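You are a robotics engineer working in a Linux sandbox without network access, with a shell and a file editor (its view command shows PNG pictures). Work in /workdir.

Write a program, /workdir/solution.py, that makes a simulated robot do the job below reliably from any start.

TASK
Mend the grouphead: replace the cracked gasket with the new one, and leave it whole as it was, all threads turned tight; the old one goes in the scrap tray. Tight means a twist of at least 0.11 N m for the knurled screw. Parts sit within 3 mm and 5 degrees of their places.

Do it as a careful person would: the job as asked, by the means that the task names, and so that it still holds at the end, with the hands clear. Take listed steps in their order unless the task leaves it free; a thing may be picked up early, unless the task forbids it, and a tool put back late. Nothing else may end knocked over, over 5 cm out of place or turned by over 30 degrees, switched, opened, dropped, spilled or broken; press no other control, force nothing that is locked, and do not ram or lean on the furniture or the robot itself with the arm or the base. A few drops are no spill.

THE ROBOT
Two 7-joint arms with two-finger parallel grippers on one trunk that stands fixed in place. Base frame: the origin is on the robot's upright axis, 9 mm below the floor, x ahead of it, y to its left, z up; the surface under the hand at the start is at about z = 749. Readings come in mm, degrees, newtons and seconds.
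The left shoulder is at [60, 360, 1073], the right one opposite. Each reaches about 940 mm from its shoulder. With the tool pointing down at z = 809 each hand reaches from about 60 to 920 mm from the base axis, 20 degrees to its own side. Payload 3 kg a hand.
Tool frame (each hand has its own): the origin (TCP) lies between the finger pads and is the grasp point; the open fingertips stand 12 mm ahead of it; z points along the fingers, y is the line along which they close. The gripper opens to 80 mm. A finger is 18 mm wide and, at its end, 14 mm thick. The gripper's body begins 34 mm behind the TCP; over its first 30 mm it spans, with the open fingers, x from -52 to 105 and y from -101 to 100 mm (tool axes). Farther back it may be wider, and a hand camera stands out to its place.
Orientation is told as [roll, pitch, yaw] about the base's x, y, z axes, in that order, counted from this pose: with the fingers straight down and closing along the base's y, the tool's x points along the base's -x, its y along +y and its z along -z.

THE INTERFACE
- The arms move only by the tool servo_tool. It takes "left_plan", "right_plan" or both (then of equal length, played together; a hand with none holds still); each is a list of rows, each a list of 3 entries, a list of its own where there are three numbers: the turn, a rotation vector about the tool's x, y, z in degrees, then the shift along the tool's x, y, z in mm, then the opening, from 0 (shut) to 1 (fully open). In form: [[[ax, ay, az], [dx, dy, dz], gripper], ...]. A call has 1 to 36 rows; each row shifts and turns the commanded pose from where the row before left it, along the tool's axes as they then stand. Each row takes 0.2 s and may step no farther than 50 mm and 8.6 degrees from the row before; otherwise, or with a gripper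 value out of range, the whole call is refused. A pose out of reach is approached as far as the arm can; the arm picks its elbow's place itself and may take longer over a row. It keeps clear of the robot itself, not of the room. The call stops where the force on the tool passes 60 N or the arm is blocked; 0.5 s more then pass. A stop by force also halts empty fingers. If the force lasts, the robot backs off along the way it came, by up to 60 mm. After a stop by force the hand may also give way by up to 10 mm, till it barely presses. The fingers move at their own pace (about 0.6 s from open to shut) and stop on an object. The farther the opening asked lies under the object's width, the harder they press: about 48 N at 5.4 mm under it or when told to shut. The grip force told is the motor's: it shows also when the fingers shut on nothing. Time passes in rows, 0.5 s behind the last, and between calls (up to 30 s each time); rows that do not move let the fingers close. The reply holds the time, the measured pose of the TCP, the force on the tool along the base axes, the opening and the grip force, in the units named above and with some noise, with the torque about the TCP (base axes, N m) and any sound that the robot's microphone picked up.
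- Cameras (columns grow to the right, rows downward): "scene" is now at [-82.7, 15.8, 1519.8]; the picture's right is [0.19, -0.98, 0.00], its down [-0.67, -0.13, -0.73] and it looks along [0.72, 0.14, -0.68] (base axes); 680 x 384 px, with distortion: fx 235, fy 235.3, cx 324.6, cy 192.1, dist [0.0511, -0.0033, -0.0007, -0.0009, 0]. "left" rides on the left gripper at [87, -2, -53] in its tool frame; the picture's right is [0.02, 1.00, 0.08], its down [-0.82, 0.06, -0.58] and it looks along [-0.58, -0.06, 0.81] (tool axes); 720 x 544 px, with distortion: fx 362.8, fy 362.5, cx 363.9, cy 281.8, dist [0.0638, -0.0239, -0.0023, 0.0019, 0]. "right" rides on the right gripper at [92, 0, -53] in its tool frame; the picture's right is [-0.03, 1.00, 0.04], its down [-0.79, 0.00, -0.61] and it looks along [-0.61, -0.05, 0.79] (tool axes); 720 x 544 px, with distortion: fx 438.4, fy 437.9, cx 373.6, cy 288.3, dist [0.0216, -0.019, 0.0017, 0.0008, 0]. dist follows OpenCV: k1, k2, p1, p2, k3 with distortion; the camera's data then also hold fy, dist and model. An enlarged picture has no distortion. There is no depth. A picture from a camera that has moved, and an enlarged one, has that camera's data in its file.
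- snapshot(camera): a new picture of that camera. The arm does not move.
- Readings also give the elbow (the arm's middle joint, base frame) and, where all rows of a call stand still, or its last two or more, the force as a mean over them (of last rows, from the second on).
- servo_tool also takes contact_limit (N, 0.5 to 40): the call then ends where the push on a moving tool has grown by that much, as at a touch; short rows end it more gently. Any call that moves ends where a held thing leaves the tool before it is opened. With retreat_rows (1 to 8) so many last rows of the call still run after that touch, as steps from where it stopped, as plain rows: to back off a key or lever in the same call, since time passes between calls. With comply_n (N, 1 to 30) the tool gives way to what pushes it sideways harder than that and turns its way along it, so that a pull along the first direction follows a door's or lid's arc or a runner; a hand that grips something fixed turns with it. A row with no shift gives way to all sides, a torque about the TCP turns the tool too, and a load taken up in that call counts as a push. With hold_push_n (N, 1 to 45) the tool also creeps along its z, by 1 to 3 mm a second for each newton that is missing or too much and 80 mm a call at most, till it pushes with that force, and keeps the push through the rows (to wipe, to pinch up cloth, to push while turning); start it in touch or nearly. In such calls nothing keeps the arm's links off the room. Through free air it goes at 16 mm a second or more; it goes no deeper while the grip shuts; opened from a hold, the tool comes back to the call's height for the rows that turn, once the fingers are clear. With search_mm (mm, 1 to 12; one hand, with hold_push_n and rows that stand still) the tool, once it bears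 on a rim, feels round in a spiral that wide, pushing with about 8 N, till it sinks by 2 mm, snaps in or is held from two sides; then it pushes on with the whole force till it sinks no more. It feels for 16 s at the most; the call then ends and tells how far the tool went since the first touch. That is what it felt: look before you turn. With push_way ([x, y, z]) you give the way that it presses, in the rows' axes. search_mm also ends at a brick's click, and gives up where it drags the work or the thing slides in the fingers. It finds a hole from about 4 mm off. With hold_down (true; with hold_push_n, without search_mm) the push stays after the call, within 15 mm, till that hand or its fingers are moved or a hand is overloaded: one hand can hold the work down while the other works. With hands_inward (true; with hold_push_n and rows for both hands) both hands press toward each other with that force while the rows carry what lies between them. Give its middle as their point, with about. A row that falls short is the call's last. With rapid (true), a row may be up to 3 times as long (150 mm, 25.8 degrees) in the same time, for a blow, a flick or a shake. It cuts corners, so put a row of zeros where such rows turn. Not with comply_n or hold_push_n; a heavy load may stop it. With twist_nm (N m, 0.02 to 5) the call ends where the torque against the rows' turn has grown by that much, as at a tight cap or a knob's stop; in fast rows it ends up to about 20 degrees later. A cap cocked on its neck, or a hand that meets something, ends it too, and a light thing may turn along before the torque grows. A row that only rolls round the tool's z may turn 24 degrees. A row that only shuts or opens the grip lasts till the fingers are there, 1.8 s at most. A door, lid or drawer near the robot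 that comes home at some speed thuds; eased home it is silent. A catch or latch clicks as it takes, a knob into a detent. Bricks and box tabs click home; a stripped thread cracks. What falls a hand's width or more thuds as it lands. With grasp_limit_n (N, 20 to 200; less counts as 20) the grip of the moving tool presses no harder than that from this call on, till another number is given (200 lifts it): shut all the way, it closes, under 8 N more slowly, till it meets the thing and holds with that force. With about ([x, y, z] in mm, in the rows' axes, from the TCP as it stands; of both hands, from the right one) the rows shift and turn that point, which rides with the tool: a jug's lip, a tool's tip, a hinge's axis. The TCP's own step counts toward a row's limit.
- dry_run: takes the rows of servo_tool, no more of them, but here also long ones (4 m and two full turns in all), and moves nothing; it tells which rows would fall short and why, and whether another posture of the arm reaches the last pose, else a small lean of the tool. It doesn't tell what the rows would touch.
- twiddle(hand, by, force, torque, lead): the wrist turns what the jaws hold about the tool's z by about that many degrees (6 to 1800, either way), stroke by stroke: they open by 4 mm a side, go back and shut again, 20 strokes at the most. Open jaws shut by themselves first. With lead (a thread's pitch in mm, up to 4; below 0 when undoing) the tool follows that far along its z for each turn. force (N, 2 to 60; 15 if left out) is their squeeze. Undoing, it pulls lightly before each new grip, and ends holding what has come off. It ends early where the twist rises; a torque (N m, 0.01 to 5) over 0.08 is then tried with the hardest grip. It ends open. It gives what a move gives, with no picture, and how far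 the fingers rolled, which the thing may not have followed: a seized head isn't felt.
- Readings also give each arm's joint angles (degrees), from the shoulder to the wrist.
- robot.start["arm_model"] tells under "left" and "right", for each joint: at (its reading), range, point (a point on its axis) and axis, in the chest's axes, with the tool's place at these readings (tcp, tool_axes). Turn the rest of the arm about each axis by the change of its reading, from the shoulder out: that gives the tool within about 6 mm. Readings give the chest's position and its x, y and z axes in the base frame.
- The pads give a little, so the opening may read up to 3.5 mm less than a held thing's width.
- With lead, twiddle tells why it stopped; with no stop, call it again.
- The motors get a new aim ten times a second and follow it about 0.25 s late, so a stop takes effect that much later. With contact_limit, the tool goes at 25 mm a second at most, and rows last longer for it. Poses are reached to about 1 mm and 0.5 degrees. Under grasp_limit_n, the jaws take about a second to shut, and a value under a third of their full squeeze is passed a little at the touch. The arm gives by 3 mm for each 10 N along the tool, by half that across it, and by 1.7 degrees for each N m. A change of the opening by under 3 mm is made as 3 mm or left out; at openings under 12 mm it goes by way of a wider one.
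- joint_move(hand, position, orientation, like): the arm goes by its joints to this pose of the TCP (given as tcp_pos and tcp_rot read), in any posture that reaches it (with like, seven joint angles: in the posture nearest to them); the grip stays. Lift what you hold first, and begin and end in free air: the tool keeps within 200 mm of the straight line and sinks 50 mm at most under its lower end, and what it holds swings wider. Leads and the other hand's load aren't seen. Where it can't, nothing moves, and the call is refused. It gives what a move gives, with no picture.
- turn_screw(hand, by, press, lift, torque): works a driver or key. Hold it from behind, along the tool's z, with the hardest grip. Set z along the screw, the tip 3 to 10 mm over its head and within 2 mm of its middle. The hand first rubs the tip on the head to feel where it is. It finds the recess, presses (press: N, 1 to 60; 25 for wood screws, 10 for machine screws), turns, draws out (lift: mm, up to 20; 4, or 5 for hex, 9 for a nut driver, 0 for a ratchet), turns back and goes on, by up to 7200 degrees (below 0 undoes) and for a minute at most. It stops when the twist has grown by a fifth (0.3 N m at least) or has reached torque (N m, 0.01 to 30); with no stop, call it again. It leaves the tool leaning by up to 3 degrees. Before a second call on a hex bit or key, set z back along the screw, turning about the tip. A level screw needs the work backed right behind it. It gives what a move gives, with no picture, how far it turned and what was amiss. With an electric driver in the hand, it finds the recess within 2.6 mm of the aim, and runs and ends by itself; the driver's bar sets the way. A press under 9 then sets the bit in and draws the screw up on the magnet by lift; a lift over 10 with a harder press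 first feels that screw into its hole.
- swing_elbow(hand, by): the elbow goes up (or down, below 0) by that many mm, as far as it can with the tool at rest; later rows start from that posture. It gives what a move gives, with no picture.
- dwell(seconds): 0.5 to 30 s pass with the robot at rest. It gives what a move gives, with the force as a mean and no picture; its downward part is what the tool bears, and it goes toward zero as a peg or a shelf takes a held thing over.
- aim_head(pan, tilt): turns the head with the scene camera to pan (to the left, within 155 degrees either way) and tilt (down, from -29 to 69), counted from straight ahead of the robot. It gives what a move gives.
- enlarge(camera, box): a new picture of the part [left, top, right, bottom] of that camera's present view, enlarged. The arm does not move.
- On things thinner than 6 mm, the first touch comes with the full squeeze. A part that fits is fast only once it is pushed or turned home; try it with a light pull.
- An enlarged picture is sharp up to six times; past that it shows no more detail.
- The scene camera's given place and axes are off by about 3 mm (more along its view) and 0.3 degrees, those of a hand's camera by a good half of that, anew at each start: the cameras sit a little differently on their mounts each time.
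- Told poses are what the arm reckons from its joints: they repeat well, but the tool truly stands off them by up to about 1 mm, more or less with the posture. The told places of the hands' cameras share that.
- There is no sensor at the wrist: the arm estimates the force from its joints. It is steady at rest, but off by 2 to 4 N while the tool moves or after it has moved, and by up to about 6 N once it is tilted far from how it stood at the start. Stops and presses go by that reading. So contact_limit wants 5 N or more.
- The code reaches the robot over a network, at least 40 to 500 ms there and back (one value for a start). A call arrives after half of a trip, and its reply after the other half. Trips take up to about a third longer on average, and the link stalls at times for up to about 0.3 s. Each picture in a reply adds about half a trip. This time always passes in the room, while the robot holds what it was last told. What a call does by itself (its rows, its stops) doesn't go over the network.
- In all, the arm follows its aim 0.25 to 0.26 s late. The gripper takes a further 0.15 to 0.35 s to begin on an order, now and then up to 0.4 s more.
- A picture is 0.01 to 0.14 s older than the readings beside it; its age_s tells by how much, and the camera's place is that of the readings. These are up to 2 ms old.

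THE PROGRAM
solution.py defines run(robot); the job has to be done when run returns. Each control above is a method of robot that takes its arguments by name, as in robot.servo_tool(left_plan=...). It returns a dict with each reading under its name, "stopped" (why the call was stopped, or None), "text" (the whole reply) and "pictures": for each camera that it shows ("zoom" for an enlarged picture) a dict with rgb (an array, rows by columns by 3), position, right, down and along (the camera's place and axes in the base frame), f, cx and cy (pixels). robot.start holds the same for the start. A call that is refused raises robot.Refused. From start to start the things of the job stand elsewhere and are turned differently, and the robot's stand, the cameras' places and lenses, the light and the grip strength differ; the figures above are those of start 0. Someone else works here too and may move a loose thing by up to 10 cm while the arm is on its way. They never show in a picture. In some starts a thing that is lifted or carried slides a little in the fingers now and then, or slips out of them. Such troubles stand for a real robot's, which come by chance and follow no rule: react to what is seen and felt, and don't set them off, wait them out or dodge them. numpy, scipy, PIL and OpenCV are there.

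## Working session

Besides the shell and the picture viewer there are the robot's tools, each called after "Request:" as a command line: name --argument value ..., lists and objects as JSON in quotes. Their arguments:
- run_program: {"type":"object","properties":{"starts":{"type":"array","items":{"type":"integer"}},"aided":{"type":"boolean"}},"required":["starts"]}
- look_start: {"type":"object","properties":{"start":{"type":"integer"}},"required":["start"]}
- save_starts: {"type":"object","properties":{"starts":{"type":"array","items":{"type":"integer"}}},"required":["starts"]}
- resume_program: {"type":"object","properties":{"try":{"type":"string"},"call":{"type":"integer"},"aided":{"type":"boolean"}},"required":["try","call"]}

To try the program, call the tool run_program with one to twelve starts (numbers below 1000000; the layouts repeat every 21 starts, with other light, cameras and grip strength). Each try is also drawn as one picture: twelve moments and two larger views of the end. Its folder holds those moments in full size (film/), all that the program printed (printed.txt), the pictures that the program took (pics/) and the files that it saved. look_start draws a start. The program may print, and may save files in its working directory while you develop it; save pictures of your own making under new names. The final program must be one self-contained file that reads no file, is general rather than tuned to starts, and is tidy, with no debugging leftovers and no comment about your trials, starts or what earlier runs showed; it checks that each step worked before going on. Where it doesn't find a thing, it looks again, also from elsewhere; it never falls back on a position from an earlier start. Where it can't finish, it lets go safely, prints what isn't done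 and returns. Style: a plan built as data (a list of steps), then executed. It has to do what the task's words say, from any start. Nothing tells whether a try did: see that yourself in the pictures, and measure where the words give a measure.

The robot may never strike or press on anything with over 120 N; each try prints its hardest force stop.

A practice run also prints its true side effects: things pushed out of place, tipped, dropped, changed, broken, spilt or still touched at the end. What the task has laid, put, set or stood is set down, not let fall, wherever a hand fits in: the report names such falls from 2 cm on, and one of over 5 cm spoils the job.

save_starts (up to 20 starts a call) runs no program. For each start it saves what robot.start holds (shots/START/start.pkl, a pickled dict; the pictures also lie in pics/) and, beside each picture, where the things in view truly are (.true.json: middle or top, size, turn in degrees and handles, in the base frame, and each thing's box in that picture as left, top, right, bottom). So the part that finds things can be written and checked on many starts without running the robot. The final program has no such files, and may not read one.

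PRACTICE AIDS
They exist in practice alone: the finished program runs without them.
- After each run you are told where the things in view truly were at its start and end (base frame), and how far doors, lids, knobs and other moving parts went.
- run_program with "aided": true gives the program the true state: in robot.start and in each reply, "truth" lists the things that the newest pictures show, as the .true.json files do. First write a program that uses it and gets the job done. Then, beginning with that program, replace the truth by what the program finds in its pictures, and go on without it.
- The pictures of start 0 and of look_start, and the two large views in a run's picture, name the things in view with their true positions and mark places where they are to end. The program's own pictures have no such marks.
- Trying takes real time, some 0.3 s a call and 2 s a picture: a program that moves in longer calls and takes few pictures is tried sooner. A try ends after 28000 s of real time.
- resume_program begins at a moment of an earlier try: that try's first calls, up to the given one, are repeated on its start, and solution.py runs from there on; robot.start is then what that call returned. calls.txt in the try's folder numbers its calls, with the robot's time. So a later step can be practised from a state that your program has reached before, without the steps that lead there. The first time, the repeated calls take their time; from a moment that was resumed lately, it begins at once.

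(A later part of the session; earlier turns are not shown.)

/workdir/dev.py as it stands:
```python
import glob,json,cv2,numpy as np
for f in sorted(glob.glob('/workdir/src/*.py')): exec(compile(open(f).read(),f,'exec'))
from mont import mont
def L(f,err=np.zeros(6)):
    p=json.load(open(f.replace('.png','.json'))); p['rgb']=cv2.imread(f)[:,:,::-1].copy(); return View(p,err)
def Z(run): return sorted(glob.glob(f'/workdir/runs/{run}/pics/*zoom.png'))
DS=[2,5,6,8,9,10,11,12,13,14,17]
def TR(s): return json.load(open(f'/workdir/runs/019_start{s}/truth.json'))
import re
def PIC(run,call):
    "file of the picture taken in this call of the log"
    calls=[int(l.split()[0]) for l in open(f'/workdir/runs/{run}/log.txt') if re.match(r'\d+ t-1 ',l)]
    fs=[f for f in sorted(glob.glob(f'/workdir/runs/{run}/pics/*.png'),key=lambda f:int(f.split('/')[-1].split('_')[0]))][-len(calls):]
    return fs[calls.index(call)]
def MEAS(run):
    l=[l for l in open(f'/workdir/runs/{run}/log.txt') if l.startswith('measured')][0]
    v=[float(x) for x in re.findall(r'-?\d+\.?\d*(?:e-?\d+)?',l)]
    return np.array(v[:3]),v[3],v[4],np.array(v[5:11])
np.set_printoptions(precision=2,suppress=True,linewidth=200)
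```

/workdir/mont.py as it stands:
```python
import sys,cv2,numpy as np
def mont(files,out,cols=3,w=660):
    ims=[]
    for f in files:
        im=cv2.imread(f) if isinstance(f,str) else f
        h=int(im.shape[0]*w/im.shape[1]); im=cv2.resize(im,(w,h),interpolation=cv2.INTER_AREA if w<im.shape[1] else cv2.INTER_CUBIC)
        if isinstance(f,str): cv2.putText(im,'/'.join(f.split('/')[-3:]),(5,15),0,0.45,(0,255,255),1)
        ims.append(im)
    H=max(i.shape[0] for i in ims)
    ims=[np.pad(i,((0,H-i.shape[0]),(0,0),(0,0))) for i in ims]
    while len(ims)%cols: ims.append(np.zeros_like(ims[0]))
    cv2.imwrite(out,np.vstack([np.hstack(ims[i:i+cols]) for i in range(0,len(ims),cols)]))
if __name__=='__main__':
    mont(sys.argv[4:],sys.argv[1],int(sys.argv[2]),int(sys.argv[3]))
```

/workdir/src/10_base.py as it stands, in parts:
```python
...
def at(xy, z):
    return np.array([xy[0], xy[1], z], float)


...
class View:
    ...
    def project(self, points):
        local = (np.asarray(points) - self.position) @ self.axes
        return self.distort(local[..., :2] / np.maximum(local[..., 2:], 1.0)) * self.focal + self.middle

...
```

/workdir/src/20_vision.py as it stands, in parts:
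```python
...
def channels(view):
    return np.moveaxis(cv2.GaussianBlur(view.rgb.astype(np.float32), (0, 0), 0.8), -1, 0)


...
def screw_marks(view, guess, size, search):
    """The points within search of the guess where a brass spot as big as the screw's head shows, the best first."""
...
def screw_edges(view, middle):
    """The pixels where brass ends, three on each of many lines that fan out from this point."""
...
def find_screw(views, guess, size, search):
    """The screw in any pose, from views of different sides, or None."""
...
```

```bash
cd /workdir; cat t_screw3.py; cat > /tmp/t.py <<'E'
import sys; sys.path.insert(0,'/workdir')
from dev import *
import os
fs=[]
for run,k in (('059_start303',0),('059_start304',1)):
    LL=open(f'runs/{run}/log.txt').read().split('\n'); ax,size,yaw,err=MEAS(run)
    idx=[i for i,l in enumerate(LL) if l.startswith('= find_screw None')][k]
    cs=[int(l.split()[0]) for l in LL[:idx] if 'screw_near' in l and 'enlarge' in l][-3:]
    g=np.array([656,-236,758.]) if k==0 else np.array([615,-410,758.])
    vs=[L(PIC(run,c),err) for c in cs]
    print(run,cs,[screw_marks(v,g,size,25.) for v in vs])
    for i,v in enumerate(vs):
        im=v.rgb[:,:,::-1].copy(); m=screw_marks(v,g,size,25.)
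        if m:
            for p in screw_edges(v,m[0]).reshape(-1,2): cv2.circle(im,(int(p[0]),int(p[1])),1,(0,0,255),-1)
        c=v.project(g).astype(int); im=im[max(c[1]-170,0):c[1]+170,max(c[0]-170,0):c[0]+170]
        cv2.imwrite(f'/tmp/s{k}{i}.png',im); fs.append(f'/tmp/s{k}{i}.png')
os.system('python3 mont.py m.png 3 380 '+' '.join(fs))
E
python3 /tmp/t.py
```

```text
from dev import *
import sys
from multiprocessing import Pool
def job(a):
    run,cs,old,guess=a
    ax,size,yaw,err=MEAS(run); views=[L(PIC(run,c),err) for c in cs]
    s=find_screw(views,guess,size,25.0)
    if s is None: return None if old is None else f'{run} {cs[0]} lost'
    d=None if old is None else s.middle-old[0]
    h=(s.middle[2]-ax[2])/size
    exp={0:14,52:9.7,90:8.9,180:5}; k=min(exp,key=lambda k:abs(k-s.tilt))
    if old is None or np.abs(d).max()>0.6 or abs(k-s.tilt)>3 or abs(h-exp[k])>1: return f'{run} {cs[0]} d{d} t{s.tilt:.0f} h{h:.1f}'
    return 'ok'
A=[]
for d in sorted(sum([glob.glob(f'runs/{r}_*') for r in sys.argv[1:]],[])):
    run=d[5:]; cs=[]; z=MEAS(run)[0][2]
    for l in open(d+'/log.txt'):
        m=re.search(r' [lr] \[([^]]*)\] \[([^]]*)\]',l)
        if m: pos=np.array(eval(m[1]))
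        if 'screw_near>look_at>look' in l: cs.append(int(l.split()[0]))
        if l.startswith('= find_screw'):
            old=None if 'None' in l else (np.array([float(x) for x in re.search(r'\[([^]]*)\]',l)[1].split()]),)
            A.append((run,cs[-3:],old,at(pos,z+12)))
with Pool(8) as p: R=p.map(job,A)
print(R.count('ok'),R.count(None)); print('\n'.join(r for r in R if r and r!='ok'))
059_start303 [81, 83, 85] [[], [array([ 656. , -240.5,  758. ])], []]
059_start304 [341, 343, 345] [[], [], [array([ 616.5, -414.5,  758. ])]]
```

View /workdir/m.png

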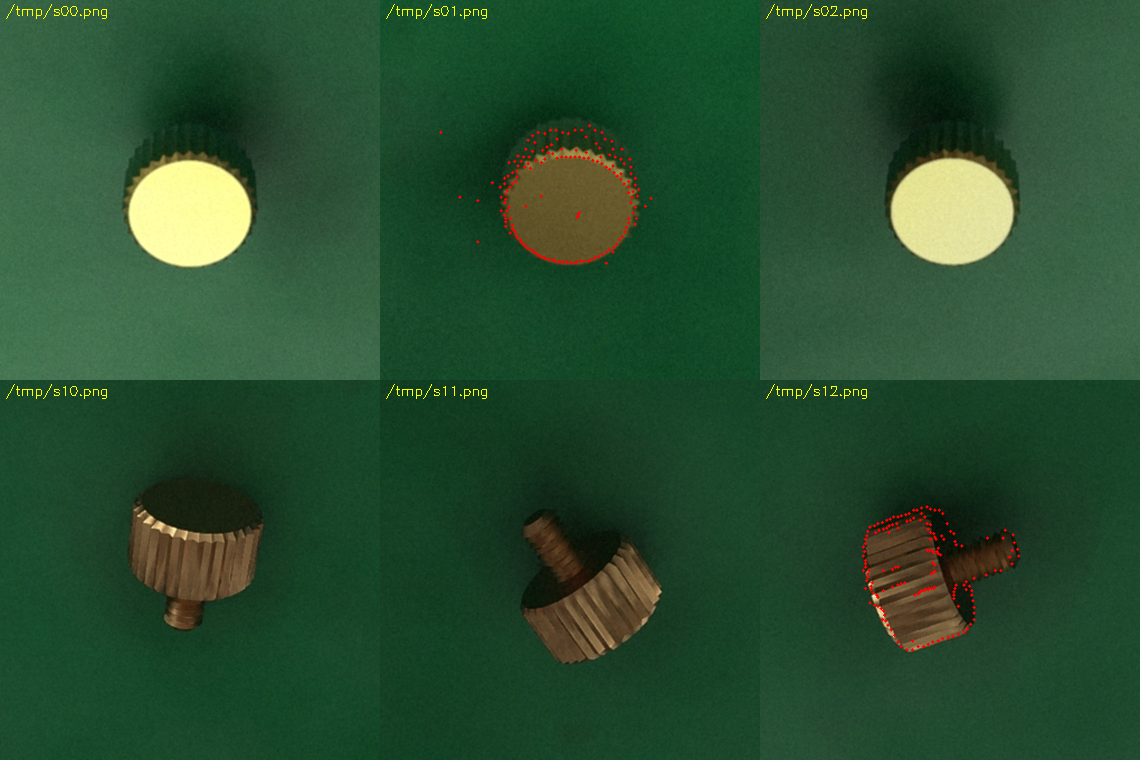

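```bash
cd /workdir && cat > t_screw4.py <<'E'
import os; os.environ['OMP_NUM_THREADS']=os.environ['OPENBLAS_NUM_THREADS']='1'
from dev import *
import sys,dev,pickle
from multiprocessing import Pool
cv2.setNumThreads(1)
def mk(w,o):
    def f(view):
        r,g,b=channels(view)
        return np.log((w*np.minimum(r,1.6*g)+(1-w)*g+o)/(b+o))
    return f
def mk2(w,o):
    def f(view):
        r,g,b=channels(view)
        return np.log((np.minimum(r,1.6*g)+o)/(w*b+(1-w)*g+o))
    return f
V={'cur':dev.brassiness,'w.7':mk(.7,6),'w1':mk(1,6),'w1o15':mk(1,15),'g.3':mk2(.7,10)}
_fit=dev.fit_screw
def job(a):
    name,(run,cs,old,guess)=a
    dev.brassiness=V[name]; sh=[]
    def fit(*a,**k): r=_fit(*a,**k); sh.append((r[1],'may_tilt' in k)); return r
    dev.fit_screw=fit
    ax,size,yaw,err=MEAS(run); views=[L(PIC(run,c),err) for c in cs]
    s=dev.find_screw(views,guess,size,25.0)
    share=0 if not sh else sh[-1][0] if sh[-1][1] else max(sh)[0]
    if s is None: return (run,cs[0],share,None,None)
    h=(s.middle[2]-ax[2])/size
    exp={0:14,52:9.7,90:8.6,180:5}; k=min(exp,key=lambda k:abs(k-s.tilt))
    return (run,cs[0],share,s.tilt-k,h-exp[k])
A=[]
for d in sorted(sum([glob.glob(f'runs/{r}_*') for r in sys.argv[2:]],[])):
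    run=d[5:]; cs=[]; z=MEAS(run)[0][2]; n=0
    for l in open(d+'/log.txt'):
        m=re.search(r' [lr] \[([^]]*)\] \[([^]]*)\]',l)
        if m: pos=np.array(eval(m[1]))
        if 'screw_near>look_at>look' in l: cs.append(int(l.split()[0]))
        if l.startswith('= find_screw'):
            old='None' not in l
            if ' t0.0' in l:
                n+=1
                if n>1: continue
            A.append((run,cs[-3:],old,at(pos,z+12)))
with Pool(2) as p:
  for name in sys.argv[1].split(','):
    R=p.map(job,[(name,a) for a in A]); F=[r for r in R if r[3] is not None]
    print(name,len(A),'found',len(F),'share',np.percentile([r[2] for r in F],[0,5,25,50]),'dh',np.percentile([abs(r[4]) for r in F],[50,95,100]))
    print('  lost',[(r[0][-3:],r[1],round(r[2],2)) for r,a in zip(R,A) if a[2] and r[3] is None])
    print('  new',[(r[0][-3:],r[1],round(r[2],2)) for r,a in zip(R,A) if not a[2] and r[3] is not None])
    print('  odd',[(r[0][-3:],r[1],round(r[2],2),round(r[3]),round(float(r[4]),1)) for r in F if abs(r[3])>4 or abs(r[4])>1.2],flush=True)
E
time python3 t_screw4.py cur,w.7,w1,g.3 044 047 052 053 058 059
```

```text
cur 127 found 95 share [0.72 0.84 0.91 0.94] dh [0.34 0.97 1.49]
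  lost []
  new [('142', 81, 0.86), ('142', 89, 0.89), ('142', 97, 0.87), ('142', 130, 0.89)]
  odd [('129', 80, 0.72, 0, -1.3), ('218', 81, 0.93, 0, -1.5)]
w.7 127 found 102 share [0.76 0.86 0.94 0.98] dh [0.39 0.96 1.45]
  lost []
  new [('142', 81, 0.94), ('142', 89, 0.96), ('142', 97, 0.93), ('142', 130, 0.99), ('303', 81, 0.99), ('303', 89, 0.96), ('303', 97, 0.97), ('304', 75, 0.86), ('304', 341, 0.96), ('304', 349, 0.94), ('304', 397, 0.97)]
  odd [('214', 80, 0.82, 6, 0.2), ('214', 348, 0.79, -1, 1.4), ('214', 409, 0.76, 6, 0.8), ('218', 81, 0.97, 0, -1.3)]
w1 127 found 102 share [0.73 0.83 0.93 0.98] dh [0.39 0.96 1.23]
  lost []
  new [('142', 81, 0.94), ('142', 89, 0.97), ('142', 97, 0.94), ('142', 130, 0.99), ('303', 81, 1.0), ('303', 89, 1.0), ('303', 97, 0.99), ('304', 75, 0.78), ('304', 341, 0.94), ('304', 349, 0.89), ('304', 397, 0.93)]
  odd [('214', 80, 0.79, 4, 0.3), ('214', 409, 0.75, 6, 0.8), ('218', 81, 0.98, 0, -1.2)]
Still running in the background as job /tmp/bash_jobs.1000/874b1206a2b2 (pid 10192).
```

```bash
cd /workdir && (kill -- -$(cat /tmp/bash_jobs.1000/874b1206a2b2/pid) 2>/dev/null; true) && ls && ls src && wc -l src/* && grep -n "def brassiness" -A 14 src/20_vision.py
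```

```text
build.sh
debug_tail.py
dev.py
exp.sh
exp_lib.py
lg.sh
lib0.py
m.png
mont.py
old
pics
runs
shots
sm.py
solution.py
src
start0
sub.py
t_dark.py
t_flip.py
t_head.py
t_head2.py
t_red.py
t_screw.py
t_screw2.py
t_screw3.py
t_screw4.py
t_seat.py
t_twist.py
tab.py
tab2.py
vt.py
10_base.py
20_vision.py
30_arm.py
40_job.py
  216 src/10_base.py
  392 src/20_vision.py
  151 src/30_arm.py
  712 src/40_job.py
 1471 total
22:def brassiness(view):
23-    r, g, b = channels(view)
24-    return np.log((np.clip(r, g, 1.6 * g) + 6) / (b + 6))
25-
26-
27-def greenness(view):
28-    r, g, b = channels(view)
29-    return np.log((0.7 * g + 0.3 * b + 15) / (r + 15))
30-
31-
32-def mat_mask(view, middle):
33-    """The pixels that show the bench's mat, whose tint is the commonest one around the given point."""
34-    tint, light = greenness(view), channels(view)[1]
35-    points = Grid(middle, (170, 400), 5.0).points()
36-    seen = view.sees(points)
```

```bash
cd /workdir; cat build.sh; cat debug_tail.py
```

```text
#!/bin/sh
cd /workdir; cat src/*.py > solution.py; [ "$1" = final ] || cat debug_tail.py >> solution.py; python3 -c "import ast;ast.parse(open('solution.py').read())"; python3 -m pyflakes solution.py 2>/dev/null; wc -l solution.py


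_run = run
def run(robot):
    import sys, traceback
    np.set_printoptions(precision=2, suppress=True, linewidth=200)
    log = open('log.txt', 'w'); joints = open('joints.txt', 'w')
    class Tee:
        def __init__(s, o): s.o = o
        def write(s, t):
            if t.startswith(('Stopped', 'Done: clear')): s.o.write(t[:110] + '\n')
            log.write(t); log.flush()
        def flush(s): s.o.flush()
    class P:
        Refused = robot.Refused
        start = robot.start
        n = 0
        def __getattr__(s, name):
            f = getattr(robot, name)
            def g(**k):
                r = f(**k); P.n += 1
                st = '>'.join(x.name for x in traceback.extract_stack()[:-1] if x.filename.endswith('solution.py') and x.name not in ('run', 'play', 'follow', '<listcomp>'))
                h = k.get('hand') or ('left' if 'left_plan' in k else 'right' if 'right_plan' in k else None)
                t = '%d t%.0f %s %s ' % (P.n, r.get('time', -1), st, name if name != 'servo_tool' else '')
                if h: t += '%s %s %s w%.1f F%s M%.2f %s %s' % (h[0], r[h + '_tcp_pos'], r[h + '_tcp_rot'], r[h + '_width'], r[h + '_wrist_force'], r[h + '_moment'][2], 'e%.0f ' % r[h + '_elbow'][2] + (r['stopped'] or '').replace('the force on the tool changed by as much as was asked','TOUCH').split('; the commanded')[0], {a: b for a, b in r.items() if 'sound' in a or 'heard' in a} or '')
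                t += ' '.join(l[:160] for l in r.get('text', '').split('\n') if not l.startswith(('time', 'left_', 'right_', 'chest', 'head', 'stopped', 'pic', 'left joints', 'right joints')) and name not in ('snapshot', 'enlarge'))
                log.write(t + '\n'); log.flush()
                if h: print(P.n, h, r[h + '_joint angles'], r[h + '_elbow'], file=joints, flush=True)
                return r
            return g
    def short(v):
        if isinstance(v, Round): return 'R(%s t%.1f b%.0f)' % (v.middle, v.tilt, bearing(v.normal))
        if isinstance(v, (tuple, list)): return '(' + ' '.join(short(x) for x in v[:4]) + ')'
        if isinstance(v, np.ndarray): return str(v) if v.size < 8 else '#%d' % len(v)
        if isinstance(v, Arm): return v.name
        if isinstance(v, Hold): return 'H(%s %d %d)' % (v.arm.name, v.side, v.lean)
        if isinstance(v, View): return ''
        return '%.2f' % v if isinstance(v, float) else str(v)
    def watch(f, name):
        def play(*a, **k):
            r = f(*a, **k)
            if not (name.startswith('fit_') and sys._getframe(1).f_code.co_name in ('<genexpr>', '<listcomp>', 'parts_at')):
                log.write('= %s %s\n' % (name, short(r)))
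            if name == 'measure_grouphead': j = a[0]; print('measured', j.axis, j.size, j.yaw, j.worker.mount_error)
            return r
        return play
    for n in 'find_screen find_screw find_head fit_walls find_upturned_screen find_gasket find_post find_tray'.split(): globals()[n] = watch(globals()[n], n)
    for n in 'measure_grouphead see_screen in_seat feel_head turn_home pick_screw pick_screen insert_screw insert_gasket pick_gasket pull_gasket carry deliver'.split(): setattr(Job, n, watch(getattr(Job, n), n))
    PLAN[:] = [(n, getattr(Job, f.__name__, f)) for n, f in PLAN]
    o = sys.stdout; sys.stdout = Tee(o)
    try: _run(P())
    finally: sys.stdout = o
```

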